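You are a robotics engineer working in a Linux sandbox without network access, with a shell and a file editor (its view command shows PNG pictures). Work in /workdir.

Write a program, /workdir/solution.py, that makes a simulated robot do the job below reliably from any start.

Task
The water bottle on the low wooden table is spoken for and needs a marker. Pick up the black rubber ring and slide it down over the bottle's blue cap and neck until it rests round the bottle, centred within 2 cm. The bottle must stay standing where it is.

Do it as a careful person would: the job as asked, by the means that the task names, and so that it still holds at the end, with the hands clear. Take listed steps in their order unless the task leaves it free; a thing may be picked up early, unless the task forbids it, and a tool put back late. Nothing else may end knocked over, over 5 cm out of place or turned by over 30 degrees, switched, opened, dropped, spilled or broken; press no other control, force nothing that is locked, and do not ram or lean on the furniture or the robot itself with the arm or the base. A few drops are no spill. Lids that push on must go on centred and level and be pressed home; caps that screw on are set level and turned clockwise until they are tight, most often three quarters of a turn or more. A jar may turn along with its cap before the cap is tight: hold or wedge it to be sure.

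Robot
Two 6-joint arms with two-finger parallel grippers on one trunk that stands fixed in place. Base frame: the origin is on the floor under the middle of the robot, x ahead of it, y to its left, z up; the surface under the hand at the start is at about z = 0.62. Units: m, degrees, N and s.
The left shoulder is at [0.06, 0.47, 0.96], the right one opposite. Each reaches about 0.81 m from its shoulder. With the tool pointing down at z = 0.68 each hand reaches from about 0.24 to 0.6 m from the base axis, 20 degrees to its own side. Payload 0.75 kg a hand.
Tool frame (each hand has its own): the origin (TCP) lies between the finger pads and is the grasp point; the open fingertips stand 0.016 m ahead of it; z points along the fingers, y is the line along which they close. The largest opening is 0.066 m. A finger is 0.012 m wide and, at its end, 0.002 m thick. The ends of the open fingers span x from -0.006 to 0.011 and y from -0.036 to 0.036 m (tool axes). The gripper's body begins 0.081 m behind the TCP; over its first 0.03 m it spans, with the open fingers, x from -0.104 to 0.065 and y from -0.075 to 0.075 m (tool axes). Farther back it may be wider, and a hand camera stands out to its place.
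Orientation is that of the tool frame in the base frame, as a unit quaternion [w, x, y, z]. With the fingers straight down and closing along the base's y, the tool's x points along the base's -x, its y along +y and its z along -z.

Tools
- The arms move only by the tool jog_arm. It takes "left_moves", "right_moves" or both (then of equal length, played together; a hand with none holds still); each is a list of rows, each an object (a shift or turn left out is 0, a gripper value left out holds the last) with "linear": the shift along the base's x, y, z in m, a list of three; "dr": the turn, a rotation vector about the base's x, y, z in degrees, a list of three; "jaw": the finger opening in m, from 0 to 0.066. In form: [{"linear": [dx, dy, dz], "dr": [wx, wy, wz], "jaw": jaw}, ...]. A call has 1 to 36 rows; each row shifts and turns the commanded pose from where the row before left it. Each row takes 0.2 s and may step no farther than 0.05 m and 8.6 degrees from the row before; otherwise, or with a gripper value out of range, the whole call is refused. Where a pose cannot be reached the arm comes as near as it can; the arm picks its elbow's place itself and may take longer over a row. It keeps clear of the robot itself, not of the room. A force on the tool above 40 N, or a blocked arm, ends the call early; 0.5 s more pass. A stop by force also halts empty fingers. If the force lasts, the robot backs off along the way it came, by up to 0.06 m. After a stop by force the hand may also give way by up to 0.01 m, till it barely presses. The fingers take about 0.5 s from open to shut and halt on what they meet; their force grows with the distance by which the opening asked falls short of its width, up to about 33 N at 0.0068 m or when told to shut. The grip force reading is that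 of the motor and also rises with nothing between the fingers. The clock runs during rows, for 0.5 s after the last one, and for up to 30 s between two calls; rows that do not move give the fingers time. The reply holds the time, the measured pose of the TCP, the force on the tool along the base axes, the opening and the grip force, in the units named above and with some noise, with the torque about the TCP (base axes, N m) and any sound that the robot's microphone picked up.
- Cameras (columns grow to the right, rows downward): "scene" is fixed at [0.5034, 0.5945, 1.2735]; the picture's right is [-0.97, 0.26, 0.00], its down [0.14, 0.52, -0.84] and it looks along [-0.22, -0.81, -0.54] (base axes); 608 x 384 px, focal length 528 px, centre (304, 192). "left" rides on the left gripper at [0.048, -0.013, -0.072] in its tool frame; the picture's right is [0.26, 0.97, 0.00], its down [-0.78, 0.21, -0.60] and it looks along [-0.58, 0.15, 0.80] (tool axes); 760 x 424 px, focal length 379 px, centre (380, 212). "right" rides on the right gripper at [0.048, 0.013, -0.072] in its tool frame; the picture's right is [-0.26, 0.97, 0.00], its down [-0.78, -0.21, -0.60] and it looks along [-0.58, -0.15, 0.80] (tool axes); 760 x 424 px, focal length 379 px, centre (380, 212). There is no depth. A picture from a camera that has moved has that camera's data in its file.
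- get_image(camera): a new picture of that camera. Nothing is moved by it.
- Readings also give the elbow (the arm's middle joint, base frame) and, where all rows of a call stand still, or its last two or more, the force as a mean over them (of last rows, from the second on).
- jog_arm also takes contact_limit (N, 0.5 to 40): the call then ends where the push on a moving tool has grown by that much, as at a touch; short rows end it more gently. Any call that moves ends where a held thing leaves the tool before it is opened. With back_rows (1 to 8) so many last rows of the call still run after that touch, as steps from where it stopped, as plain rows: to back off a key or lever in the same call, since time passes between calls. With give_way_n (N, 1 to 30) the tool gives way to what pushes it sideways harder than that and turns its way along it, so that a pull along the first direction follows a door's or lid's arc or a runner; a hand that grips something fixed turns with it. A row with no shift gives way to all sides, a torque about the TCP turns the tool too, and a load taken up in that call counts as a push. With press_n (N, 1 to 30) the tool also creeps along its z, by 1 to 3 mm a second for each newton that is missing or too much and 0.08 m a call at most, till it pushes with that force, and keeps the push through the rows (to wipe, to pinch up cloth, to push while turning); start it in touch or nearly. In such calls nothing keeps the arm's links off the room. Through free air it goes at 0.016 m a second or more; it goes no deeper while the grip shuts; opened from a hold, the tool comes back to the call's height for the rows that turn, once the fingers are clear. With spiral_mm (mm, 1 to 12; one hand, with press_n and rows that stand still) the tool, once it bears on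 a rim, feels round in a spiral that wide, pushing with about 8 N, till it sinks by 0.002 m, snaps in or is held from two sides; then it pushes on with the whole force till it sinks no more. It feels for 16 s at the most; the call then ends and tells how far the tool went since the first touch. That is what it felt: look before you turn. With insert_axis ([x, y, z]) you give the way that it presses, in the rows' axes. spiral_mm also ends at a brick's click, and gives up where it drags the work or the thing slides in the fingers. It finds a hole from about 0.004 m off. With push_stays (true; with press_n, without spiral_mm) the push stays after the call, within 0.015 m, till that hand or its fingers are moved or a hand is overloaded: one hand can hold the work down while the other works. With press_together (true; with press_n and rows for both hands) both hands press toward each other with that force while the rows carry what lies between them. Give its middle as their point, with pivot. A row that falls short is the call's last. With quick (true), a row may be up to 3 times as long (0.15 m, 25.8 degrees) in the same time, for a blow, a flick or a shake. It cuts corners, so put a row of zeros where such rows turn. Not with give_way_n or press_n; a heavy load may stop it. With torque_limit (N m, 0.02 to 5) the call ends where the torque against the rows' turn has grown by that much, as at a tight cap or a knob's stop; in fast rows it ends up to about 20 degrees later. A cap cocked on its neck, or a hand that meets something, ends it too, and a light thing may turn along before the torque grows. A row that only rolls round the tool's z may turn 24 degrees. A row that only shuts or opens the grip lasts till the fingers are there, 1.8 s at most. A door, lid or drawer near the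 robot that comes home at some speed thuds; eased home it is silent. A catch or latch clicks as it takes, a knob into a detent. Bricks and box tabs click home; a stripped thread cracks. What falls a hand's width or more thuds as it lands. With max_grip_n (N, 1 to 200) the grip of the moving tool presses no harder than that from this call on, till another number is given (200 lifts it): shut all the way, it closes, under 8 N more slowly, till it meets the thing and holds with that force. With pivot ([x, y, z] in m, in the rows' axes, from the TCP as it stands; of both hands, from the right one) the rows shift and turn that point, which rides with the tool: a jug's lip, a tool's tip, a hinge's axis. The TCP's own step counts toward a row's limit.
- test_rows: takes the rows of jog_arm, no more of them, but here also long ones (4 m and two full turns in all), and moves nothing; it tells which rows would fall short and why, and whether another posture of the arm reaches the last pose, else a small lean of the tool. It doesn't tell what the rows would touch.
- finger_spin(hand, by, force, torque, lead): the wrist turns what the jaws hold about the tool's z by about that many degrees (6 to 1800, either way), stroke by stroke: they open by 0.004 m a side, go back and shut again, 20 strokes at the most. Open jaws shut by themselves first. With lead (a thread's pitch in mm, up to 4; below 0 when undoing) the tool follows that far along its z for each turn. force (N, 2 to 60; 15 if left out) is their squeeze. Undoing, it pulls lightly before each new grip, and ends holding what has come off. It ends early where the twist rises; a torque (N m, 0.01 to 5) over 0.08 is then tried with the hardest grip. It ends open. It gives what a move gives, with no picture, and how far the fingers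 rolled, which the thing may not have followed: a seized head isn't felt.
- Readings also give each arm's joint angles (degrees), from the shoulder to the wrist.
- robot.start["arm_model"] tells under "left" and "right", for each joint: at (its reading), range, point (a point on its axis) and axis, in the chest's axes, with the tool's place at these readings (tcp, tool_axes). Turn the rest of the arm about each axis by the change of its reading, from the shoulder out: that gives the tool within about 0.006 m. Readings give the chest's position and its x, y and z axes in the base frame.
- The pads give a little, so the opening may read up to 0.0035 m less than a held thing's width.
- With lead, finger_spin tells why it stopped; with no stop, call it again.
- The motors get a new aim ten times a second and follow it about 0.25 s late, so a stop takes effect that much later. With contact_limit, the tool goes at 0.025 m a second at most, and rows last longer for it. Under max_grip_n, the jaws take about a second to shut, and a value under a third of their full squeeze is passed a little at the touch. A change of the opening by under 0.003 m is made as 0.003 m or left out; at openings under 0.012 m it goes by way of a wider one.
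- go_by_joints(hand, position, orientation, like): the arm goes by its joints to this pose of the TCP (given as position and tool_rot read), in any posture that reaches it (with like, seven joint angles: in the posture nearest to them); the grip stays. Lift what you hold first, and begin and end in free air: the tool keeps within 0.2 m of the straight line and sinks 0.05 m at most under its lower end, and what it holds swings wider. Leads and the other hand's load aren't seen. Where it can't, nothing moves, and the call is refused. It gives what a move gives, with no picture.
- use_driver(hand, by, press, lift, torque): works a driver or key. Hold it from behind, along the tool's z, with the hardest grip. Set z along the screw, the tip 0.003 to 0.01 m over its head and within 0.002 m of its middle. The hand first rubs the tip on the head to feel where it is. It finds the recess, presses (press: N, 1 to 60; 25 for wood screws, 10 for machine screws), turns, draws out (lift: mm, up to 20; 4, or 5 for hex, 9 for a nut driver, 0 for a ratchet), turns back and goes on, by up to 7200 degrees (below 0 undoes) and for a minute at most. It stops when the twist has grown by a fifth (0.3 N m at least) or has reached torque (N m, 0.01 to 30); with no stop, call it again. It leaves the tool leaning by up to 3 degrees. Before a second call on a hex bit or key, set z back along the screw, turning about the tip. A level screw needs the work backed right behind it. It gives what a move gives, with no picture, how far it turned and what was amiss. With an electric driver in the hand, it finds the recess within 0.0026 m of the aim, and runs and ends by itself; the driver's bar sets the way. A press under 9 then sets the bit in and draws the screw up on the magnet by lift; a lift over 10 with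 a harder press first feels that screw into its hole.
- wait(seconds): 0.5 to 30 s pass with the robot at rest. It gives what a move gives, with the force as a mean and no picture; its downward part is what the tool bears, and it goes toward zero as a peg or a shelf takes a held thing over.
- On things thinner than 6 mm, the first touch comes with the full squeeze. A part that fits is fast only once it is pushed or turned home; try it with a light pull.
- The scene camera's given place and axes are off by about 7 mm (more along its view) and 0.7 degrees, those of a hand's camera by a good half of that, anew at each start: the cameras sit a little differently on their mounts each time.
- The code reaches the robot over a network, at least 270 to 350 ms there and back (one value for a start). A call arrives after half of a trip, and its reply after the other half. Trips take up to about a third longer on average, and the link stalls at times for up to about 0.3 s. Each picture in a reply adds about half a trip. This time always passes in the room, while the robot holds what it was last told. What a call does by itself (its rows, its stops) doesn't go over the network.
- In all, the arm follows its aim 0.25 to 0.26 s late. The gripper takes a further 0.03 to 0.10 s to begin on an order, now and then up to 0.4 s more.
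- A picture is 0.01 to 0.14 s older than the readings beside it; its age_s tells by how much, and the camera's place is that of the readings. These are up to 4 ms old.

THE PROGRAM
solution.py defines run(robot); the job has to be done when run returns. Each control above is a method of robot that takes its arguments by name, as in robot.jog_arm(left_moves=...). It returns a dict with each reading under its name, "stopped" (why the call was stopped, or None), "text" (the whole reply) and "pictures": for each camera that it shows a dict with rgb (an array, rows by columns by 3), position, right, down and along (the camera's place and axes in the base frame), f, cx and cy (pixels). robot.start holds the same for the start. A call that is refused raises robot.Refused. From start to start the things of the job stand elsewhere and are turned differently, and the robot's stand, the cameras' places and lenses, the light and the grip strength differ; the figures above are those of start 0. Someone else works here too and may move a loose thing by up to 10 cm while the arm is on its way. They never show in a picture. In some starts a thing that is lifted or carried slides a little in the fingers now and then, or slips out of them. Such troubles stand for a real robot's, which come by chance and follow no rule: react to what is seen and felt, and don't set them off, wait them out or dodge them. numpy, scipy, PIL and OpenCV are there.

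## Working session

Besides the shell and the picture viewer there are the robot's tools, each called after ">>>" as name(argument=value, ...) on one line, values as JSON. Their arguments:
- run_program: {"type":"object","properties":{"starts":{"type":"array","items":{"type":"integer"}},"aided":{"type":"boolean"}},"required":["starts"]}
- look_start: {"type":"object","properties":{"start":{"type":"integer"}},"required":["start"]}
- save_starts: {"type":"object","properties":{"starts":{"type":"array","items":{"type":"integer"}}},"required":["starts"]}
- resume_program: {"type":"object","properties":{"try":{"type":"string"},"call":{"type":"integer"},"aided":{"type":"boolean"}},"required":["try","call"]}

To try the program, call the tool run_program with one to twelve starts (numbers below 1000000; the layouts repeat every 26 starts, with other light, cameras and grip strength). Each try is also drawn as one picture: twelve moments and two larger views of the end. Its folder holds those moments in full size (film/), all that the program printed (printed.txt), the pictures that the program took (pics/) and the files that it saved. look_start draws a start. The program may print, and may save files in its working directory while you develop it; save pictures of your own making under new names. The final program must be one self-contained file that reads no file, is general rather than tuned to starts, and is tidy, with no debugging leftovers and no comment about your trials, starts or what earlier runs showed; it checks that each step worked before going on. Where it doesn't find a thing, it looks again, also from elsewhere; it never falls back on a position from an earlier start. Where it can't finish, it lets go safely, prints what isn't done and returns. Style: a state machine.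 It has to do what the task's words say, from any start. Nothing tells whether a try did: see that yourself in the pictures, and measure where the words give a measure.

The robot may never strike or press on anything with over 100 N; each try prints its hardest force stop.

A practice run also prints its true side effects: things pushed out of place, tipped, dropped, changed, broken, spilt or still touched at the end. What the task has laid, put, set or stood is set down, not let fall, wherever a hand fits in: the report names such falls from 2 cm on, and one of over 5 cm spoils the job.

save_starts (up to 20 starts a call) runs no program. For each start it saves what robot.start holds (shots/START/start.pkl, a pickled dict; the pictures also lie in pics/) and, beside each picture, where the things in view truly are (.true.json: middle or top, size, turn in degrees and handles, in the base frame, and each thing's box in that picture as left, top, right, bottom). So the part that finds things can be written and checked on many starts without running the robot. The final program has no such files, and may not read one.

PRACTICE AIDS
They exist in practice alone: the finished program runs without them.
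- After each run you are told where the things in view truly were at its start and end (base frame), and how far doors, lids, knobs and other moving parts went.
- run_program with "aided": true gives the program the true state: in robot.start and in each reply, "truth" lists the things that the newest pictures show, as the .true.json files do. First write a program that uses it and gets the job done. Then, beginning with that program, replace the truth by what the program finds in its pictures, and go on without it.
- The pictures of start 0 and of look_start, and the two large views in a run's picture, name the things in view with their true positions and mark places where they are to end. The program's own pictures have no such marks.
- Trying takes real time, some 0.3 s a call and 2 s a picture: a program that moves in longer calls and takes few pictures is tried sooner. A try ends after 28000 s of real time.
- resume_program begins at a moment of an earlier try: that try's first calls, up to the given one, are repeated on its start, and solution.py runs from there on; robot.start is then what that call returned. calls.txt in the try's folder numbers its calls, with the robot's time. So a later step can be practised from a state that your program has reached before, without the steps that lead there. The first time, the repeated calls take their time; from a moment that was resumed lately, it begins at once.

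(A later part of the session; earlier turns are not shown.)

```bash
cd /workdir && wc -l src/*.py && cat src/e_job.py
```

```text
   92 src/a_base.py
  321 src/b_see.py
  191 src/c_plan.py
  196 src/d_arm.py
  521 src/e_job.py
 1321 total


# ------------------------------------------------------------------ the job

class Job:
    """Each state is a method that returns the next state. A Setback in any of them leads to recover."""

    MOST_SETBACKS = 12
    MOST_PICKS = 10
    MOST_CHECKS = 12  # over the cap, for each pick
    MOST_SKEW = 18  # of the ring in the grip
    MOST_TILT = 35  # of the hand over the cap; beyond it, the camera sees the cap nearly edge-on
    EASY_COST = 13  # of a plan
    LOOKOUTS = [(0.27, 0.03, 10), (0.27, 0.19, -20), (0.31, 0.27, 0), (0.27, 0.43, -10)]  # x, outward y, tilt
    CAP_LOOKOUTS = [(0.028, 0.0), (0.05, 0.0), (0.028, 0.04), (0.028, -0.04), (0.0, 0.0)]  # ahead, sideways

    def __init__(self, robot):
        self.robot = robot
        self.arms = {side: Arm(robot, side) for side in ("left", "right")}
        self.arm = self.arms["left"]
        self.ring_in_scene = self.cap_in_scene = None  # as the scene camera last saw them
        self.offset = np.zeros(3)  # from the scene camera's places to where the hand has to go
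        self.ring = self.cap = None  # where the hand has to go for them
        self.free_spots = []
        self.lookouts = []  # those not yet tried
        self.plan = None
        self.low_at = None  # spot and approach, while the hand is down at the table
        self.lying = None  # the ring's middle on the table, as the hand camera sees it
        self.held = None  # the ring in the grip, in the camera's axes
        self.held_at = self.held_normal = None  # its middle and its axis, in the tool's axes
        self.seat = None  # where its middle comes to rest on the cap, while the hand is there
        self.cap_shape = None  # as last measured
        self.touch_gap = 0.0  # the ring's height over the seat at which this grip was felt to touch the cap
        self.setbacks = self.picks = self.checks = 0

    def run(self):
        state = self.get_ready
        while state is not None:
            try:
                state = state()
            except (Setback, self.robot.Refused) as setback:
                self.note(setback)
                state = self.recover
                if self.setbacks > self.MOST_SETBACKS + 5:
                    print("Not done: the ring is not on the bottle, and the arm cannot get clear.")
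                    return

    def note(self, setback):
        print(f"Setback: {setback}.")
        self.setbacks += 1

    # -- states

    def get_ready(self):
        """Bend an arm that stands stretched out."""
        for arm in self.arms.values():
            arm.bend()
        return self.survey

    def survey(self):
        """Find ring and cap with the scene camera, with the arms out of its way if need be."""
        view = self.scene()
        if find_ring(view) is None or find_cap(view) is None:
            for arm in self.arms.values():
                arm.park()
            view = self.scene()
        ring, cap = self.ring_in_scene, self.cap_in_scene = find_ring(view), find_cap(view)
        self.ring = None if ring is None else ring + self.offset
        self.cap = None if cap is None else cap + self.offset * LEVEL
        self.free_spots = [] if ring is None else [spot + self.offset for spot in find_free_spots(view, ring)]
        self.lookouts = [(arm, *lookout) for arm in self.arms.values() for lookout in self.LOOKOUTS]
        return self.choose

    def search(self):
        """From the next lookout, look for what the scene camera does not show: ring, cap or free table."""
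        self.arm, x, y, tilt = self.lookouts.pop(0)
        arm, place = self.arm, np.array([x, y * self.arm.linkage.outward, 1.05])
        self.park_others()
        arm.set_jaw(JAW_WIDE)
        arm.move(TIP, place, attitude(arm.linkage.bearing(place), tilt), step=0.04)
        view = arm.look()
        self.ring = find_ring(view) if self.ring is None else self.ring
        self.cap = find_cap(view) if self.cap is None else self.cap
        if self.ring is not None:
            self.free_spots += find_free_spots(view, self.ring)
        return self.choose

    def choose(self):
        """Choose the arm and its attitudes. While there is no easy way, look further."""
        if self.setbacks > self.MOST_SETBACKS or self.picks >= self.MOST_PICKS:
            return self.give_up
        found = self.ring is not None and self.cap is not None
        linkages = {side: arm.linkage for side, arm in self.arms.items()}
        self.plan = make_plan(linkages, self.ring, self.cap, self.free_spots) if found else None
        if self.lookouts and (self.plan is None or self.plan.cost > self.EASY_COST):
            return self.search
        if self.plan is None:
            print("No arm can take the ring to the cap without touching the bottle." if found else
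                  f"The {'ring' if self.ring is None else 'bottle'} is nowhere to be seen on the table.")
            return self.give_up
        self.arm = self.arms[self.plan.side]
        return self.approach

    def approach(self):
        """Bring the open hand over the ring, and measure fingertips and ring from there."""
        arm, pick = self.arm, self.plan.pick
        self.park_others()
        arm.set_jaw(JAW_OPEN)
        self.go_down(self.ring, pick)
        if arm.tips_quality < 0.8:
            raise Setback("the fingertips are not clear in any picture")
        if not self.measure_lying_ring(self.ring, 0.15):
            return self.look_again
        axes = attitude(pick.yaw, pick.tilt)
        surprise = self.lying - axes @ (arm.grasp_point(pick.tilt) - arm.linkage.grasp) - self.ring
        self.ring = self.ring + surprise
        slight = np.linalg.norm(surprise) < 0.035
        if slight and self.ring_in_scene is not None:
            self.correct_places(surprise)
        if slight and arm.linkage.reaches(self.ring, axes) and (self.plan.spot is not None or self.plan_put()):
            self.low_at = self.ring, pick
            return self.close_in
        self.note("the plan does not suit the place where the ring truly lies")
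        self.go_up()
        if not slight and np.linalg.norm(surprise) < 0.06 and self.ring_has_stayed():
            self.correct_places(surprise)
        return self.choose

    def look_again(self):
        """Look from higher up for a ring that is not under the hand, or is behind a finger."""
        arm, pick = self.arm, self.plan.pick
        self.note("the ring is not under the hand")
        axes = attitude(pick.yaw, pick.tilt)
        for place in ((arm.place(arm.linkage.grasp) + pick.top) / 2, pick.top, pick.top - 0.06 * axes[:, 0] * LEVEL):
            arm.move(arm.linkage.grasp, place, axes)
            self.ring = find_ring(arm.look())
            if self.ring is not None:
                break
        self.go_up()
        return self.survey if self.ring is None or self.watch_scene() else self.choose

    def close_in(self):
        """Step by step, bring the fingertips down astride the ring's wall. If they touch the table, aim higher."""
        arm, pick = self.arm, self.plan.pick
        arm.set_jaw(JAW_ASTRIDE)
        axes, point = attitude(pick.yaw, pick.tilt), arm.grasp_point(pick.tilt)
        way_up = axes @ HOVER / (axes @ HOVER)[2]
        last_steps, higher, free_push = 0, 0.0, arm.push
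        for _ in range(24):
            miss = arm.place(point) - self.lying - higher * UP
            gap, aside = miss[2], np.linalg.norm((miss - max(miss[2], 0) * way_up)[:2])
            next_gap = max(0.42 * gap - 0.001, 0.009 if aside > 0.004 + 0.2 * gap else 0.0)
            if gap > 0.005:
                free_push = max(free_push, arm.push)
            elif arm.push > free_push + TOUCH_FORCE:
                last_steps, higher, next_gap = 0, higher + gap + TIP_CLEARANCE, 0.006
            elif (gap < 0.0006 and aside < 0.0013) or (last_steps >= 3 and gap < 0.0012 and aside < 0.0022):
                return self.grip
            if last_steps >= 6 or higher > RING_HALF + TIP_CLEARANCE:
                break
            last_steps += next_gap == 0
            arm.step(point, self.lying + higher * UP + next_gap * way_up, axes)
            if not self.measure_lying_ring(self.lying, 0.012):
                raise Setback("the ring is not where it was")
        raise Setback("the fingers did not get astride the ring's wall")

    def grip(self):
        """Close the fingers on the ring's wall. If they drag on the table, take the arm's push off them."""
        arm = self.arm
        self.picks += 1
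        self.checks = 0
        self.touch_gap = 0.0
        arm.set_jaw(0.0)
        if arm.opening > MOST_OPENING:
            arm.rest()
            arm.set_jaw(0.0)
        view = arm.look()
        self.held = Fit(view.local(self.lying), view.axes.T @ UP)
        self.measure_held_ring(view)
        return self.lift

    def lift(self):
        """Raise the ring in two stages. If it slides in the grip, it is laid down and taken anew."""
        for rise in (self.go_to_hover, self.go_up):
            rise()
            self.measure_held_ring(self.arm.look())
            if self.plan.spot is not None:
                return self.set_down
            if self.badly_held(min(4 + 2 * self.picks, self.MOST_SKEW)):
                self.note("the ring has slid in the fingers")
                return self.choose_spot
        return self.carry

    def choose_spot(self):
        """Choose where to lay down a ring that cannot go on as planned."""
        self.watch_scene()
        spots, tilt = [self.ring] + self.free_spots, np.array([self.plan.pick.tilt])
        wanted = spots[0] if self.plan.spot is None else self.plan.spot
        puts = [table_approaches(self.arm.linkage, spot, self.cap, tilts=tilt)[0] for spot in spots]
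        best = np.argmin([put.cost + 10 * np.linalg.norm(spot - wanted) for spot, put in zip(spots, puts)])
        self.plan = self.plan._replace(spot=spots[best], put=puts[best])
        return self.set_down

    def set_down(self):
        """Lay the ring on the table, to take it anew from there. The fingers stay just clear of the table."""
        arm, put, spot = self.arm, self.plan.put, np.append(self.plan.spot[:2], self.ring[2])
        axes = attitude(put.yaw, put.tilt)
        if self.watch_scene():
            raise Setback("the bottle has moved")
        if self.low_at is not None and has_low_way(arm.linkage, *self.low_at, spot, put, self.cap):
            arm.move(arm.linkage.grasp, spot + axes @ HOVER, axes, step=0.02)
            self.low_at = spot, put
        else:
            self.go_up()
            self.go_down(spot, put)
        for gap in (0.025, 0.010, 0.004, 0.003):
            if arm.place(TIP)[2] > spot[2] + gap + 0.001:
                arm.step(arm.linkage.grasp, spot + gap * UP, axes)
        self.held = None
        arm.set_jaw(JAW_ASTRIDE)
        self.go_up()
        return self.survey

    def carry(self):
        """Take the ring over the bottle and find the cap in the hand's picture."""
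        arm = self.arm
        self.watch_scene()
        if not self.plan_put():
            return self.choose_spot
        axes = attitude(self.plan.put.yaw, self.plan.put.tilt)
        for ahead, sideways in self.CAP_LOOKOUTS:
            arm.move(self.held_at, self.sighting_place(self.cap, axes, TRAVEL_Z - CAP_Z, ahead, sideways), axes)
            view = arm.look()
            self.measure_held_ring(view)
            for place in (self.cap, find_cap(view)):
                if place is not None and self.measure_seat(view, place + (self.lying[2] - RING_Z) * UP, 0.04):
                    surprise = (self.seat - self.cap) * LEVEL
                    self.cap = self.cap + surprise
                    if np.linalg.norm(surprise) > 0.035:
                        raise Setback("the bottle is not where it was")
                    return self.orient if self.plan_put() else self.choose_spot
        raise Setback("the cap is not in the hand's picture")

    def orient(self):
        """See the cap from two sides. That tells how far the hand's heading is off its reading."""
        sightings = []
        for sideways in (-0.02, 0.02):
            self.sight_cap(0.032, 0.025, sideways, 0.02)
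            sightings.append(np.array([self.arm.tcp, self.seat]))
        self.arm.learn_heading(*sightings[1] - sightings[0])
        return self.lower

    def lower(self):
        """Step by step, bring the ring close over the cap, keeping the cap in sight."""
        self.sight_cap(0.023, 0.021, 0.0, 0.02)
        self.sight_cap(0.014, 0.016, 0.0, 0.006)
        return self.centre

    def centre(self):
        """Get the ring onto the line along which the shoulder alone lowers it, then down to just over the seat."""
        arm, goal, free_push = self.arm, self.release_point(), USUAL_FRICTION
        for attempt in range(70):
            way_up, miss = arm.shoulder_line(self.held_at), arm.place(self.held_at) - goal
            gap, off_line, play = miss[2], np.linalg.norm(miss - miss[2] * way_up), 0.0003 + 0.000006 * attempt
            if gap > 0.005:
                free_push = max(free_push, arm.push)
            elif arm.push > free_push + TOUCH_FORCE:
                self.touch_gap = max(self.touch_gap, goal[2] + gap - self.seat[2])
                raise Setback("the hand has touched the cap")
            if not arm.holds_wall or (abs(gap) < RELEASE_PLAY and np.linalg.norm(miss[:2]) < play):
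                return self.check
            if gap < -RELEASE_PLAY:
                arm.rise(self.held_at, goal[2] + RELEASE_PLAY)
            elif gap < RELEASE_PLAY:
                arm.nudge(self.held_at, goal + gap * UP, slack=0.0025)
            elif off_line < play:
                arm.nudge(self.held_at, goal, gain=0)
            else:
                next_gap = np.clip(gap if off_line > 0.003 else 0.55 * gap, 0.004, 0.012)
                arm.nudge(self.held_at, goal + next_gap * way_up, slack=0.0025)
        raise Setback("the ring did not get over the middle of the cap")

    def check(self):
        """With the arm at rest, see in one picture that the ring is level and over the middle of the cap."""
        arm = self.arm
        self.checks += 1
        arm.rest()
        view = arm.look()
        if not self.measure_held_ring(view):
            raise Setback("the ring is not clear in the picture")
        self.check_seat(view)
        miss = arm.place(self.held_at) - self.release_point()
        skew, leniency = angle_between(arm.axes @ self.held_normal, UP), 1 + self.checks / 8
        centred = max(np.linalg.norm(miss[:2]) / 0.00035, miss[2] / RELEASE_PLAY, skew / 2.5) < leniency
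        if centred and miss[2] > -1.1 * RELEASE_PLAY:
            return self.release
        if self.checks >= self.MOST_CHECKS:
            raise Setback("the ring does not come to rest level over the cap")
        if skew / 2.5 < leniency and self.checks % 4:
            return self.centre
        arm.rise(self.held_at, self.seat[2] + 0.008)
        return self.lower

    def release(self):
        """Open the fingers until both are clear of the wall."""
        self.held = None
        self.arm.set_jaw(JAW_RELEASE)
        return self.verify

    def verify(self):
        """Lift the fingers out, and see that the ring stays on the cap."""
        arm, seat = self.arm, self.seat
        self.seat = None
        arm.rise(self.held_at, seat[2] + 0.015)
        arm.set_jaw(JAW_WIDE)
        view = arm.look()
        ring = locate_seated_ring(view, seat, arm.hidden(view))
        if ring is None:
            raise Setback("the ring is not on the cap")
        miss, skew = view.base(ring.centre) - seat, angle_between(view.axes @ ring.normal, UP)
        print("The ring rests on the cap," if skew < 40 else "Not done: the ring hangs on the cap's rim,",
              f"{1000 * np.linalg.norm(miss[:2]):.0f} mm off the bottle's axis and {skew:.0f} degrees off level.")
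        print("The ring has not gone down the neck: its hole is narrower than the cap.")
        return self.withdraw

    def withdraw(self):
        """Take the hand away, and see that the ring has not come down meanwhile."""
        self.go_up()
        self.arm.park()
        if find_ring(self.scene()) is not None:
            raise Setback("the ring lies on the table again")

    def recover(self):
        """Go on with the ring if the hand still has it; else get clear and look for it anew."""
        if self.held is not None:
            self.measure_held_ring(self.arm.look())
            return self.retreat
        if self.seat is not None:
            return self.release if self.arm.jaw > 0 else self.verify
        if self.low_at is not None and self.arm.place(TIP)[2] < self.low_at[0][2] + 0.015:
            self.arm.set_jaw(JAW_ASTRIDE)
        self.go_up()
        return self.survey

    def retreat(self):
        """Rise with the ring, then try the cap again or lay the ring down."""
        self.go_up()
        self.measure_held_ring(self.arm.look())
        if self.plan.spot is not None or self.badly_held(self.MOST_SKEW) or self.setbacks > self.MOST_SETBACKS:
            return self.choose_spot
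        return self.carry

    def give_up(self):
        print("Not done: the ring is not on the bottle.")
        self.arm.park()

    # -- planning and moving

    def correct_places(self, error):
        """The error of the ring's place in the scene camera is that of all places from that camera."""
        self.offset = self.offset + error
        if self.cap_in_scene is not None:
            self.cap = self.cap + error * LEVEL
        self.free_spots = [spot + error for spot in self.free_spots]
        if self.plan.spot is not None:
            self.plan = self.plan._replace(spot=self.plan.spot + error)

    def badly_held(self, most_skew):
        """Whether the ring is too far askew in this grip, or the grip has failed at the cap."""
        tilt, (x, _, z) = self.plan.pick.tilt, self.held_normal
        skew, levelling_tilt = angle_between(attitude(0, tilt) @ self.held_normal, UP), np.degrees(np.arctan2(-x, -z))
        return (skew > most_skew or levelling_tilt > max(self.MOST_TILT, tilt + 4)
                or self.checks >= self.MOST_CHECKS or self.touch_gap > 0.005)

    def plan_put(self):
        """Choose the heading for the cap, if the arm reaches it with the ring level."""
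        put = cap_approaches(self.arm.linkage, self.cap, np.array([self.plan.pick.tilt]))[0]
        self.plan = self.plan._replace(put=put)
        return put.cost < IMPOSSIBLE

    def release_point(self):
        """Where the ring's middle is let go: so high over the seat that neither ring nor fingertip touches."""
        protrusion = self.arm.place(self.held_at)[2] - self.arm.tips_height
        return self.seat + (RELEASE_GAP + max(protrusion + CAP_CROWN - SEAT_HEIGHT, self.touch_gap)) * UP

    def sighting_place(self, rim, axes, height, ahead, sideways):
        """A place for the held ring at a height over the cap's rim, off the camera's line of sight to the cap."""
        to_camera = axes @ (self.arm.camera - self.held_at)
        return rim + frame(UP, axes[:, 1]) @ [ahead, sideways, 0] + to_camera * height / to_camera[2]

    def sight_cap(self, gap, ahead, sideways, within):
        """Hold the ring level at a sighting place, and measure the seat."""
        arm, rim = self.arm, self.seat - SEAT_HEIGHT * UP
        level = align(arm.axes @ self.held_normal, UP) @ arm.axes
        axes = level if arm.linkage.reaches(self.seat, level) else attitude(self.plan.put.yaw, self.plan.put.tilt)
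        place = self.sighting_place(rim, axes, gap + SEAT_HEIGHT, ahead, sideways)
        for _ in range(3):
            if np.linalg.norm(arm.place(self.held_at) - place) > 0.003:
                arm.move(self.held_at, place, axes, step=0.012)
        view = arm.look()
        self.measure_held_ring(view)
        if not self.measure_seat(view, rim, within):
            raise Setback("the cap is not where it was")

    def park_others(self):
        for arm in self.arms.values():
            if arm is not self.arm:
                arm.park()

    def go_down(self, spot, approach):
        """Go over a spot and down to the hovering place, with an eye on the scene and on the fingertips."""
        axes = attitude(approach.yaw, approach.tilt)
        hover = spot + axes @ HOVER
        for share in (0.0, 0.45, 1.0):
            self.arm.move(self.arm.linkage.grasp, approach.top + share * (hover - approach.top), axes)
            self.low_at = spot, approach
            if self.arm.tips_quality < 0.9 and self.held is None:
                self.arm.learn_tips(self.arm.look())
            if self.watch_scene():
                raise Setback("the ring or the bottle has moved")

    def go_to_hover(self):
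        """Rise from the table to the hovering place."""
        spot, approach = self.low_at
        axes = attitude(approach.yaw, approach.tilt)
        hover = spot + axes @ HOVER
        if self.arm.place(TIP)[2] < hover[2] - 0.015:
            self.arm.move(self.arm.linkage.grasp, hover, axes, step=0.015)

    def go_up(self):
        """Rise to travelling height, from the table by the way that keeps farthest from the bottle."""
        arm = self.arm
        if self.low_at is not None and arm.place(TIP)[2] < TRAVEL_Z - 0.02:
            spot, approach = self.low_at
            swing = np.array([approach.yaw - arm.linkage.bearing(spot)])
            self.watch_scene()
            top = table_approaches(arm.linkage, spot, self.cap, swing, np.array([approach.tilt]))[0].top
            self.go_to_hover()
            arm.move(arm.linkage.grasp, top, attitude(approach.yaw, approach.tilt))
        if arm.place(TIP)[2] < TRAVEL_Z - 0.012:
            arm.move(TIP, np.append(arm.place(TIP)[:2], TRAVEL_Z), arm.axes, step=0.015)
        self.low_at = self.seat = None

    # -- seeing

    def scene(self):
        return View(self.robot.get_image(camera="scene")["pictures"]["scene"])

    def watch_scene(self):
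        """Whether the scene camera shows that ring or bottle has moved. The bottle's new place is noted."""
        def moved(now, before):
            return now is not None and before is not None and np.linalg.norm(now - before) > 0.015

        view = self.scene()
        cap = find_cap(view)
        if moved(cap, self.cap_in_scene):
            self.cap_in_scene, self.cap = cap, cap + self.offset * LEVEL
            return True
        return self.held is None and moved(find_ring(view), self.ring_in_scene)

    def ring_has_stayed(self):
        """Whether the scene camera shows the ring where it last saw it."""
        now, before = find_ring(self.scene()), self.ring_in_scene
        return now is not None and before is not None and np.linalg.norm(now - before) < 0.005

    def measure_lying_ring(self, expected, within):
        """Measure the ring's middle, if the hand's picture shows it. The ring also shows which way is up."""
        view = self.arm.look()
        for place in (expected, find_ring(view, least_score=0.4)):
            if place is not None:
                start = Fit(view.local(place), view.axes.T @ UP)
                ring = fit_ring(view, start, self.arm.hidden(view), (14, 8, 4, 2), RING_LYING)
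                if ring.quality > 0.5 and np.linalg.norm(view.base(ring.centre) - expected) < within:
                    self.arm.learn_sag(view, ring.normal)
                    self.lying = view.base(ring.centre)
                    return True
        return False

    def measure_held_ring(self, view):
        """Follow the ring in the fingers, in which it may have slid or turned. Tells whether it shows clearly."""
        arm, before, hidden = self.arm, self.held, self.arm.hidden(view)
        if not arm.holds_wall:
            self.held = None
            raise Setback("the ring is not in the fingers")
        fits = [fit_ring(view, before, hidden, (8, 4, 2), RING_HELD)]
        if fits[0].quality < 0.7:
            turns = Rotation.from_rotvec(np.outer([0, -20, 20, -45, 45], arm.axes[:, 1] @ view.axes), degrees=True)
            fits += [fit_ring(view, before._replace(normal=normal), hidden, (20, 12, 6, 3, 2), RING_LOOSE)
                     for normal in turns.apply(before.normal)]
        ring = max(fits, key=lambda fit: fit.quality + 0.1 * (fit is fits[0]))
        clear = ring.quality > 0.35 and np.linalg.norm(ring.centre - before.centre) < 0.012
        self.held = ring if clear else before
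        self.held_at = arm.in_tool(view.base(self.held.centre))
        self.held_normal = arm.axes.T @ view.axes @ self.held.normal
        return clear

    def measure_seat(self, view, expected, within):
        """Measure the seat, if enough of the cap's rim shows. From afar, the cap also shows which way is up."""
        from_afar = within > 0.01
        stiffness = CAP_FAR if from_afar else CAP_NEAR
        cap = locate_cap(view, expected, within, self.arm.hidden(view, self.held), stiffness)
        if cap.quality < 0.2 or np.abs(view.base(cap.centre) - expected).max() > 1.2 * within:
            return False
        if from_afar:
            self.arm.learn_sag(view, cap.normal)
        self.seat, self.cap_shape = view.base(cap.centre) + SEAT_HEIGHT * UP, cap.shape
        return True

    def check_seat(self, view):
        """See that the cap is under the ring, and refine the seat by what still shows of the cap's outline."""
        rim, hidden = self.seat - SEAT_HEIGHT * UP, self.arm.hidden(view, self.held)
        if not shows_cap(view, rim, hidden):
            raise Setback("the cap is not under the ring")
        start = Fit(view.local(rim), view.axes.T @ UP, self.cap_shape)
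        cap = fit_cap(view, start, hidden, CAP_COVERED)
        if cap.quality > 0.1 and np.linalg.norm(cap.centre - start.centre) < 0.0012:
            self.seat = self.seat + (view.base(cap.centre) - rim) * LEVEL


def run(robot):
    Job(robot).run()
```

```bash
cd /workdir && cat src/a_base.py src/d_arm.py; cat dev/build.sh
```

```text
"""Put the black rubber ring on the water bottle, level and centred on its blue cap.

The job is a state machine (class Job). The scene camera tells roughly where the ring and the cap
are. All fine work is done from the hand camera, which sees fingertips, ring and cap in one picture,
so that the errors of the arm's readings drop out. The ring is taken by its wall, with one finger in
the hole, so that it stays round. Lengths are in m and angles in degrees.
"""
from collections import namedtuple
from functools import partial

import cv2
import numpy as np
from scipy import ndimage
from scipy.optimize import least_squares
from scipy.spatial.transform import Rotation

UP = np.array([0.0, 0.0, 1.0])
LEVEL = np.array([1.0, 1.0, 0.0])
TABLE_Z = 0.62

RING_RADIUS = 0.0154  # of the wall's centre line
RING_HALF = 0.0025  # half the wall's width and height
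RING_CHAMFER = 0.0012
RING_Z = TABLE_Z + RING_HALF

CAP_Z = TABLE_Z + 0.225  # height of the cap's upper rim
CAP_TOP_RADIUS, CAP_SKIRT_RADIUS, CAP_HEIGHT, CAP_SIDES = 0.0143, 0.0153, 0.0077, 10
CAP_CROWN = 0.0018  # of its middle over the rim
SEAT_HEIGHT = 0.0033  # of the ring's middle over the rim, when the ring comes to bear
RELEASE_GAP, RELEASE_PLAY = 0.0024, 0.001  # a touch while the ring is held would rock the bottle under it

JAW_WIDE = 0.066
JAW_OPEN = 0.050
JAW_ASTRIDE = 0.030  # with the ring's wall between the fingers, one of them is in the middle of the hole
JAW_RELEASE = 0.016
GRIP_FORCE = 6.0  # N; a harder grip squeezes the wall out
LEAST_OPENING, MOST_OPENING = 0.0025, 0.010  # of fingers that hold the wall
TIP = np.array([0.0025, 0.0, 0.016])  # middle of the fingertips' ends, tool axes
GRASP_ASIDE = 0.0149  # from there to the middle of a ring that is held by its wall
TIP_HALF_WIDTH = 0.005
TIP_CLEARANCE = 0.001  # over the table, as the fingers close
TOUCH_FORCE = 3.0  # N, beyond what friction shows in free air
USUAL_FRICTION = 6.0  # N, as the arm creeps down at the cap's height

TRAVEL_Z = CAP_Z + 0.055  # fingertip height at which the hand passes over the bottle
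HOVER = np.array([0.015, 0.0, -0.06])  # from a thing to the fingertips at the first close look, tool axes


def unit(v):
    return v / np.linalg.norm(v, axis=-1, keepdims=True)


def grid(*steps):
    return np.stack(np.meshgrid(*steps), -1).reshape(-1, len(steps))


def turn(axis, degrees):
    """Rotation matrices about 'x', 'y' or 'z', one for each angle."""
    vector = np.multiply.outer(np.radians(degrees), np.eye(3)["xyz".index(axis)])
    return Rotation.from_rotvec(vector.reshape(-1, 3)).as_matrix().reshape(*np.shape(degrees), 3, 3)


def attitude(yaw, tilt):
    """Tool axes with the fingers down, their ends level, and tilted toward the heading yaw."""
    return turn("z", yaw) @ turn("y", 180.0 - np.asarray(tilt))


def angle_between(a, b):
    return np.degrees(np.arccos(np.clip(a @ b, -1, 1)))


def align(a, b):
    """The smallest rotation that takes direction a to direction b."""
    return Rotation.align_vectors(b, a)[0].as_matrix()


def rotation_vector(start, end):
    """The turn from one set of axes to another."""
    return Rotation.from_matrix(end @ start.T).as_rotvec(degrees=True)


def across(v, normal):
    """The part of v at right angles to the normal."""
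    return v - normal * (v @ normal)


def frame(normal, y):
    """Axes whose z is the normal and whose y is as near to y as can be."""
    y = unit(across(y, normal))
    return np.column_stack([np.cross(y, normal), y, normal])




# ------------------------------------------------------------------ moving an arm

class Setback(Exception):
    """A step did not work; the job goes back and tries again."""


class Arm:
    """An arm with its hand camera.

    Friction lets each joint stick anywhere within a band around its aim. So a joint that is to turn
    is aimed past the edge of that band, and one that is to rest is aimed at its middle.
    """

    BANDS = np.array([0.15, 1.05, 0.25, 0.15, 0.2, 0.05])  # half their widths
    LEAST_TURNS = np.array([0.025, 0.03, 0.06, 0.15, 0.15, 0.3])
    STILL = {"linear": [0.0, 0.0, 0.0]}

    def __init__(self, robot, side):
        self.robot, self.side = robot, side
        self.linkage = Linkage(robot.start, side)
        self.read(robot.start)
        self.aim, self.way = self.q, np.zeros(6)
        self.jaw = self.opening  # as last asked for
        view = View(robot.start["pictures"][side])
        self.camera = self.in_tool(view.origin)
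        self.tips, self.tips_quality = TIP, 0.0  # tool axes, as the hand camera sees them
        self.learn_tips(view)

    def read(self, reply):
        """Take the joint angles, refined by the finer reading of the position."""
        q = self.linkage.from_readings(reply[self.side + "_joint angles"])
        slopes = self.slopes(q, np.zeros(3))
        miss = reply[self.side + "_position"] - self.linkage.pose(q)[0]
        self.q = q + slopes.T @ np.linalg.solve(slopes @ slopes.T + 1e-6 * np.eye(3), miss)
        self.opening = reply[self.side + "_opening"]
        self.push = reply[self.side + "_ft_force"][2]  # upward on the tool, with the joints' friction

    def slopes(self, q, point):
        """How far a point of the tool moves for a degree of each joint."""
        places = [tcp + axes @ point for tcp, axes in map(self.linkage.pose, q + 0.01 * np.eye(7, 6))]
        return (np.array(places[:6]) - places[6]).T / 0.01

    @property
    def tcp(self):
        return self.linkage.pose(self.q)[0]

    @property
    def axes(self):
        return self.linkage.pose(self.q)[1]

    @property
    def tips_height(self):
        """Of the fingertips' lower corners."""
        return self.place(self.tips)[2] - TIP_HALF_WIDTH * abs(self.axes[2, 0])

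    @property
    def holds_wall(self):
        return self.jaw == 0 and LEAST_OPENING < self.opening < MOST_OPENING

    def place(self, point):
        """Where a point that is given in the tool's axes is."""
        return self.tcp + self.axes @ point

    def in_tool(self, place):
        return (place - self.tcp) @ self.axes

    def grasp_point(self, tilt):
        """Where the ring's middle belongs in the grip, in tool axes."""
        lower_corner = np.array([np.sign(tilt) * TIP_HALF_WIDTH, 0.0, 0.0])
        inward = lower_corner[0] * max(1 - abs(tilt) / 50, 0)
        from_corner = np.array([inward, 0.0, RING_HALF - TIP_CLEARANCE]) @ attitude(0, tilt)
        return self.linkage.grasp + self.tips - TIP + lower_corner + from_corner

    def look(self):
        view = View(self.robot.get_image(camera=self.side)["pictures"][self.side])
        view.turn_about(self.tcp, self.linkage.sag_at(self.tcp))
        return view

    def hidden(self, view, ring=None):
        return hidden_pixels(view, view.local(self.place(self.tips)), view.axes.T @ self.axes, self.opening, ring)

    def learn_tips(self, view):
        """Measure the open fingertips, and keep the result if no picture has shown them more clearly."""
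        tips = locate_fingertips(view, self.place(TIP), self.axes, self.opening)
        if tips.quality > self.tips_quality:
            self.tips, self.tips_quality = self.in_tool(view.base(tips.centre)), tips.quality

    def learn_sag(self, view, upright):
        """Correct the hand's attitude, and the view, by a direction in the picture that is truly upright."""
        if angle_between(view.axes @ upright, UP) < 10:
            change = align(view.axes @ upright, UP)
            self.correct_attitude(change)
            view.turn_about(self.tcp, change)

    def learn_heading(self, moved, drift):
        """Correct the hand's heading by how a thing at rest seemed to drift while the hand moved."""
        truly, seemingly = moved * LEVEL, (moved - drift) * LEVEL
        if np.linalg.norm(truly) > 0.02 and np.linalg.norm(drift * LEVEL) < 0.25 * np.linalg.norm(truly):
            self.correct_attitude(align(seemingly, truly))

    def correct_attitude(self, change):
        bearing = self.linkage.bearing(self.tcp)
        self.linkage.sag = turn("z", -bearing) @ change @ turn("z", bearing) @ self.linkage.sag

    def jog(self, rows):
        for first in range(0, len(rows), 36):
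            reply = self.robot.jog_arm(**{self.side + "_moves": rows[first:first + 36]}, max_grip_n=GRIP_FORCE)
            self.read(reply)
            if reply["stopped"]:
                self.aim, self.way = self.q, np.zeros(6)
                raise Setback(f"the {self.side} arm was stopped: {reply['stopped']}")

    def set_jaw(self, opening):
        self.jaw = opening
        self.jog([{"jaw": opening}] + [self.STILL] * 4)

    def follow(self, path, row_length):
        """Lead the joints along a list of angles, allowing for how far their load now holds them off."""
        load = self.aim - self.way * self.BANDS - self.q
        goal, rows, self.way = self.q, [], np.zeros(6)
        for q in np.clip(path, self.linkage.low, self.linkage.high):
            turns = np.abs(q - goal) > self.LEAST_TURNS
            self.way, goal = np.where(turns, np.sign(q - goal), self.way), np.where(turns, q, goal)
            aim = np.clip(goal + load + self.way * self.BANDS, self.linkage.low, self.linkage.high)
            (tcp, axes), (next_tcp, next_axes) = map(self.linkage.pose_as_read, (self.aim, aim))
            shift, twist = next_tcp - tcp, rotation_vector(axes, next_axes)
            parts = 1 + int(max(np.linalg.norm(shift) / row_length, np.linalg.norm(twist) / 8))
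            rows += [{"linear": (shift / parts).tolist(), "dr": (twist / parts).tolist()}] * parts
            self.aim = aim
        self.jog(rows + [self.STILL])
        if np.linalg.norm(self.linkage.pose(goal)[0] - self.linkage.pose(self.q)[0]) > 0.04:
            self.aim, self.way = self.q, np.zeros(6)
            raise Setback(f"the {self.side} arm fell short")

    def move(self, point, goal, axes, step=0.03):
        """Take a point of the tool to a goal in a straight line, while the tool turns to the given axes."""
        start, start_axes = self.place(point), self.axes
        end = self.linkage.joints(goal - axes @ point, axes)
        swing = (end[0] - end[5]) - (self.q[0] - self.q[5])
        rest = rotation_vector(turn("z", swing) @ start_axes, axes)
        count = 2 + int(1.5 * max(np.linalg.norm(goal - start) / step, (abs(swing) + np.linalg.norm(rest)) / 7))
        shares = 0.5 - 0.5 * np.cos(np.linspace(0, np.pi, count + 1)[1:, None])
        all_axes = (Rotation.from_rotvec(shares * rest, degrees=True).as_matrix()
                    @ turn("z", shares[:, 0] * swing) @ start_axes)
        self.follow(self.linkage.joints(start + shares * (goal - start) - all_axes @ point, all_axes), 1.2 * step)

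    def nudge(self, point, goal, gain=0.7, slack=0.0):
        """A short move with the wrist at rest. The shoulder sets the height; it won't turn back for a trifle.

        Nor does it turn if the point is too high by less than the slack.
        """
        slopes, miss = self.slopes(self.q, point)[:, :3], goal - self.place(point)
        turns = gain * np.linalg.solve(slopes, miss)
        rise = miss[2] - slopes[2, 2] * turns[2]
        turns[1] = 0 if -slack < rise < 0.003 else rise / slopes[2, 1]
        self.follow([self.q + np.r_[turns, 0, 0, 0]], 0.008)

    def step(self, point, goal, axes):
        """Move or nudge, as the distance asks."""
        if np.linalg.norm(goal - self.place(point)) > 0.011:
            self.move(point, goal, axes, step=0.015)
        else:
            self.nudge(point, goal)

    def rest(self):
        """Aim every joint at the middle of its band, so that none of them slips on."""
        self.follow([self.q], 0.008)

    def rise(self, point, height):
        """By the shoulder alone, raise a point of the tool above a height."""
        for _ in range(7):
            place = self.place(point)
            if place[2] > height:
                return
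            self.nudge(point, np.append(place[:2], height + 0.005), gain=0)
        raise Setback(f"the {self.side} hand does not rise")

    def shoulder_line(self, point):
        """The way that the shoulder alone raises a point of the tool, for each unit of height."""
        slope = self.slopes(self.q, point)[:, 1]
        return slope / slope[2]

    def bend(self):
        """A nearly straight arm reads its shoulder's friction as a large force, so bend it by the elbow alone."""
        room = (TRAVEL_Z - 0.01 - self.place(TIP)[2]) / self.slopes(self.q, TIP)[2, 2]
        angle = min(30 - self.q[2], room)
        if angle > 2:
            self.follow(self.q + np.outer([0.5, 0.75, 1.0], [0, 0, angle, 0, 0, 0]), 0.015)

    def park(self):
        """Stand high up at the arm's own side, out of the other arm's way and of the scene camera's view."""
        goal = np.array([0.33, 0.84 * self.linkage.outward, 0.97])
        if np.linalg.norm(self.place(TIP) - goal) > 0.03:
            self.move(TIP, goal, attitude(self.linkage.bearing(goal), 0), step=0.04)
#!/bin/sh
cd /workdir
cat src/a_base.py src/b_see.py src/c_plan.py src/d_arm.py src/e_job.py > solution.py
[ -n "$1" ] && cat dev/dbg.py >> solution.py
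[ "$1" = fault ] && cat dev/fault.py >> solution.py
python3 -c "import solution" && rm -rf __pycache__ log.txt
```

```bash
cd /workdir && cat dev/gs.py; cat dev/dbg.py; ls runs | tail -50
```

```text
import sys,re,glob,numpy as np
np.set_printoptions(precision=1,suppress=True,linewidth=200)
R=[]
for r in sys.argv[1:]:
  for f in sorted(glob.glob(f'runs/{r}_*/log.txt')):
    T=open(f).read(); parts=T.split('== grip')
    for k,part in enumerate(parts[1:]):
        pl=re.findall(r"side='(\w+)', pick=Approach\(cost=[^,]*, yaw=[^,]*, tilt=np.float64\(([^)]*)",parts[k])
        if not pl: continue
        side,tilt=pl[-1]; s=1 if side=='left' else -1
        part=re.split('== (release|survey|set_down)',part)[0]
        j=re.findall(r'jaw \(0.0,\) (\S+) (\S+)',part)
        ops=[float(x) for x in re.findall(r' op (\d+\.\d)\b',part) if float(x)<10]
        tl=re.search(r'== (?:carry) .*? t(\d+) ',part); pr=re.search(r'protr (\S+)',part)
        t=[float(x) for x in re.findall(r' t=(\d+\.\d)',part)]
        if j and ops: R.append((float(tilt),f"{f.split('/')[1]} {side[0]} tilt {tilt} op0 {float(j[-1][0])*1000:.1f} F {j[-1][1]} ops {ops[:3]} end {ops[-1]} skew {tl and tl[1]} protr {pr and pr[1]} T {t[-1]-t[0]:.0f} {'LOST' if 'not in the fingers' in part else ''}"))
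print('\n'.join(r for _,r in sorted(R)))


# ---- development wrapper
np.set_printoptions(precision=2, suppress=True, linewidth=220)
_log = open('log.txt', 'w'); _print = print
def print(*a, **k):
    _print(*a, file=_log, flush=True)
    t = ' '.join(map(str, a))
    if not t.startswith((' ', '==', 'end', 'The ring rests', 'The ring has not')) or 'RELEASE' in t or 'SEATED' in t: _print(t[:170] if 'plan' not in t[:8] else t[:0] + '   plan ' + _short(a[-1]))
def _short(p): return 'None' if p is None else f'{p.side} c{p.cost:.1f} yaw {p.pick.yaw:.0f} tilt {p.pick.tilt} spot {p.spot}'
class _Spy:
    def __init__(s, r): s._r = r; s.last = dict(r.start); s.n = 0
    def __getattr__(s, k):
        a = getattr(s._r, k)
        if k in ('jog_arm', 'get_image', 'wait'):
            def f(**kw):
                r = a(**kw); s.n += 1; s.last.update(r); return r
            return f
        return a
def _tr():
    o = ''
    for t in SPY.last.get('truth', []):
        if 'ring' in t['name']: o += f" ring{t['centre']} t{t['tilt']}"
        if 'bottle' in t['name']: o += f" bot{t['centre'][:2]} t{t['tilt']}"
    return o
def _wrap(cls, name, after=None, before=None):
    f = getattr(cls, name) if cls else globals()[name]
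    def g(*a, **k):
        if before: before(*a, **k)
        r = f(*a, **k)
        if after: after(r, *a, **k)
        return r
    g.__name__ = name
    setattr(cls, name, g) if cls else globals().__setitem__(name, g)
for _n in 'get_ready survey search choose approach close_in grip lift set_down carry lower release verify withdraw recover give_up choose_spot centre check orient look_again retreat'.split():
    if hasattr(Job, _n): _wrap(Job, _n, before=lambda *a, _n=_n, **k: print(f'== {_n} #{SPY.n} t={SPY.last["clock"]}', _tr()))
def _fol(r, s, path, *a):
    q = path[-1]; e = s.linkage.pose(s.q)[0] - s.linkage.pose(q)[0]
    print(f'   mv #{SPY.n} {s.side[0]} n{len(path)} to', s.place(TIP) * 1000, 'err', e * 1000, 'dq', s.q - q, 'load', s.aim - s.q - s.way * s.BANDS, 'F', SPY.last[s.side + '_ft_force'], f'e{s.linkage.ease(s.q):.2f} op {s.opening*1000:.1f}')
_wrap(Arm, 'follow', _fol)
def _fit(tag):
    def f(r, view, *a, **k):
      if not _inside[0]: print(f'   {tag} #{SPY.n}', r.centre * 1000, 'base', view.base(r.centre) * 1000, 'n', np.degrees(view.axes @ r.normal)[:2], f'q {r.quality:.2f}', _tr())
    return f
_wrap(None, 'fit_ring', _fit('ring')); _wrap(None, 'locate_fingertips', _fit('tips'))
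_lc, _fc, _inside = locate_cap, fit_cap, [False]
def locate_cap(view, *a, **k):
    _inside[0] = True; r = _lc(view, *a, **k); _inside[0] = False; _fit('CAP')(r, view); return r
def fit_cap(view, *a, **k):
    r = _fc(view, *a, **k)
    if not _inside[0]: _fit('cap')(r, view)
    return r
_wrap(None, 'make_plan', lambda r, L, ring, cap, *a, **k: print('   plan', ring * 1000, cap * 1000, r))
_wrap(Arm, 'learn_sag', lambda r, s, *a: print('      sag', Rotation.from_matrix(s.linkage.sag).as_rotvec(degrees=True)))
_wrap(Arm, 'learn_heading', lambda r, s, *a: print('   HEADING', np.array(a).ravel() * 1000, Rotation.from_matrix(s.linkage.sag).as_rotvec(degrees=True)))
_wrap(Arm, 'set_jaw', lambda r, s, *o: print('   jaw', o, s.opening, SPY.last[s.side + '_grasp_force'], _tr()))
def _sr(r, view, seat, *a): print('   SEATED None', _tr()) if r is None else print('   SEATED', f'skew {angle_between(view.axes @ r.normal, UP):.0f}', (view.base(r.centre) - seat) @ attitude(JOB.plan.put.yaw, 0) * 1000, f'q {r.quality:.2f}', _tr())
_ls = locate_seated_ring
def locate_seated_ring(*a):
    _inside[0] = True; r = _ls(*a); _inside[0] = False; _sr(r, *a); return r
def _st(s, point, goal, *a, **k): print('   step', (goal - s.place(point)) * 1000)
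_wrap(Arm, 'step', before=_st)
_wrap(Job, 'approach', lambda r, s: print('   offset', s.offset * 1000))
_wrap(Job, 'release', before=lambda s: print('   RELEASE miss', (s.arm.place(s.held_at) - s.seat) * 1000, 'checks', s.checks, f'protr {1000 * (s.arm.place(s.held_at)[2] - s.arm.tips_height):.1f} op {s.arm.opening}', '#', SPY.n))
_wrap(None, 'has_low_way', lambda r, *a: print('   LOWWAY', r))
import pickle
_wrap(Job, 'verify', before=lambda s: print('   JOLT', (s.arm.place(s.held_at) - _rel[0]) @ attitude(s.plan.put.yaw, 0) * 1000, 'miss', (_rel[0] - s.seat) @ attitude(s.plan.put.yaw, 0) * 1000))
_rel = [0]
_wrap(Job, 'release', before=lambda s: _rel.__setitem__(0, s.arm.place(s.held_at)))
def _save(s):
    d = {k: v for k, v in vars(s).items() if k not in ('robot', 'arms', 'arm', 'lookouts')}
    d['plan'] = [tuple(x) if isinstance(x, tuple) else x for x in s.plan]; d['held'] = tuple(s.held)
    d['_arm'] = {k: v for k, v in vars(s.arm).items() if k not in ('robot', 'linkage')}; d['_link'] = vars(s.arm.linkage)
    pickle.dump(d, open(f'state_{SPY.n}.pkl', 'wb'))
_wrap(Job, 'release', before=lambda s: s.held is not None and _save(s))
def restore(robot, blob):
    global SPY, JOB
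    SPY = _Spy(robot); d = pickle.loads(blob); JOB = j = Job.__new__(Job)
    j.arm = a = Arm.__new__(Arm); vars(a).update(d.pop('_arm')); a.linkage = Linkage.__new__(Linkage); vars(a.linkage).update(d.pop('_link'))
    vars(j).update(d); j.robot = a.robot = SPY; j.arms = {a.side: a}; j.held = Fit(*j.held)
    j.plan = Plan(*[Approach(*x) if isinstance(x, tuple) else x for x in j.plan]); SPY.last.setdefault('clock', 0)
    return j
def run(robot):
    global SPY, JOB
    SPY = _Spy(robot)
    JOB = Job(SPY); JOB.run()
    print('end', SPY.n, SPY.last['clock'], _tr())
135_start2084
135_start2086
135_start2091
135_start2092
135_start2093
135_start2094
135_start2098
135_start2099
135_start3010
136_start2086
136_start2099
136_start3010
137_start2086
137_start2099
137_start3010
138_start3012
138_start3013
138_start3014
138_start3015
138_start3016
138_start3017
138_start3018
138_start3019
138_start3020
138_start3021
138_start3022
138_start3023
139_start3015
139_start3016
139_start3017
139_start3021
140_start3017
141_start3016
141_start3017
142_start2105
142_start2107
142_start2131
142_start3015
143_start2106
143_start2108
143_start2109
143_start2111
143_start2114
143_start2116
143_start2121
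143_start2123
143_start2130
143_start2133
143_start3006
143_start3015
```

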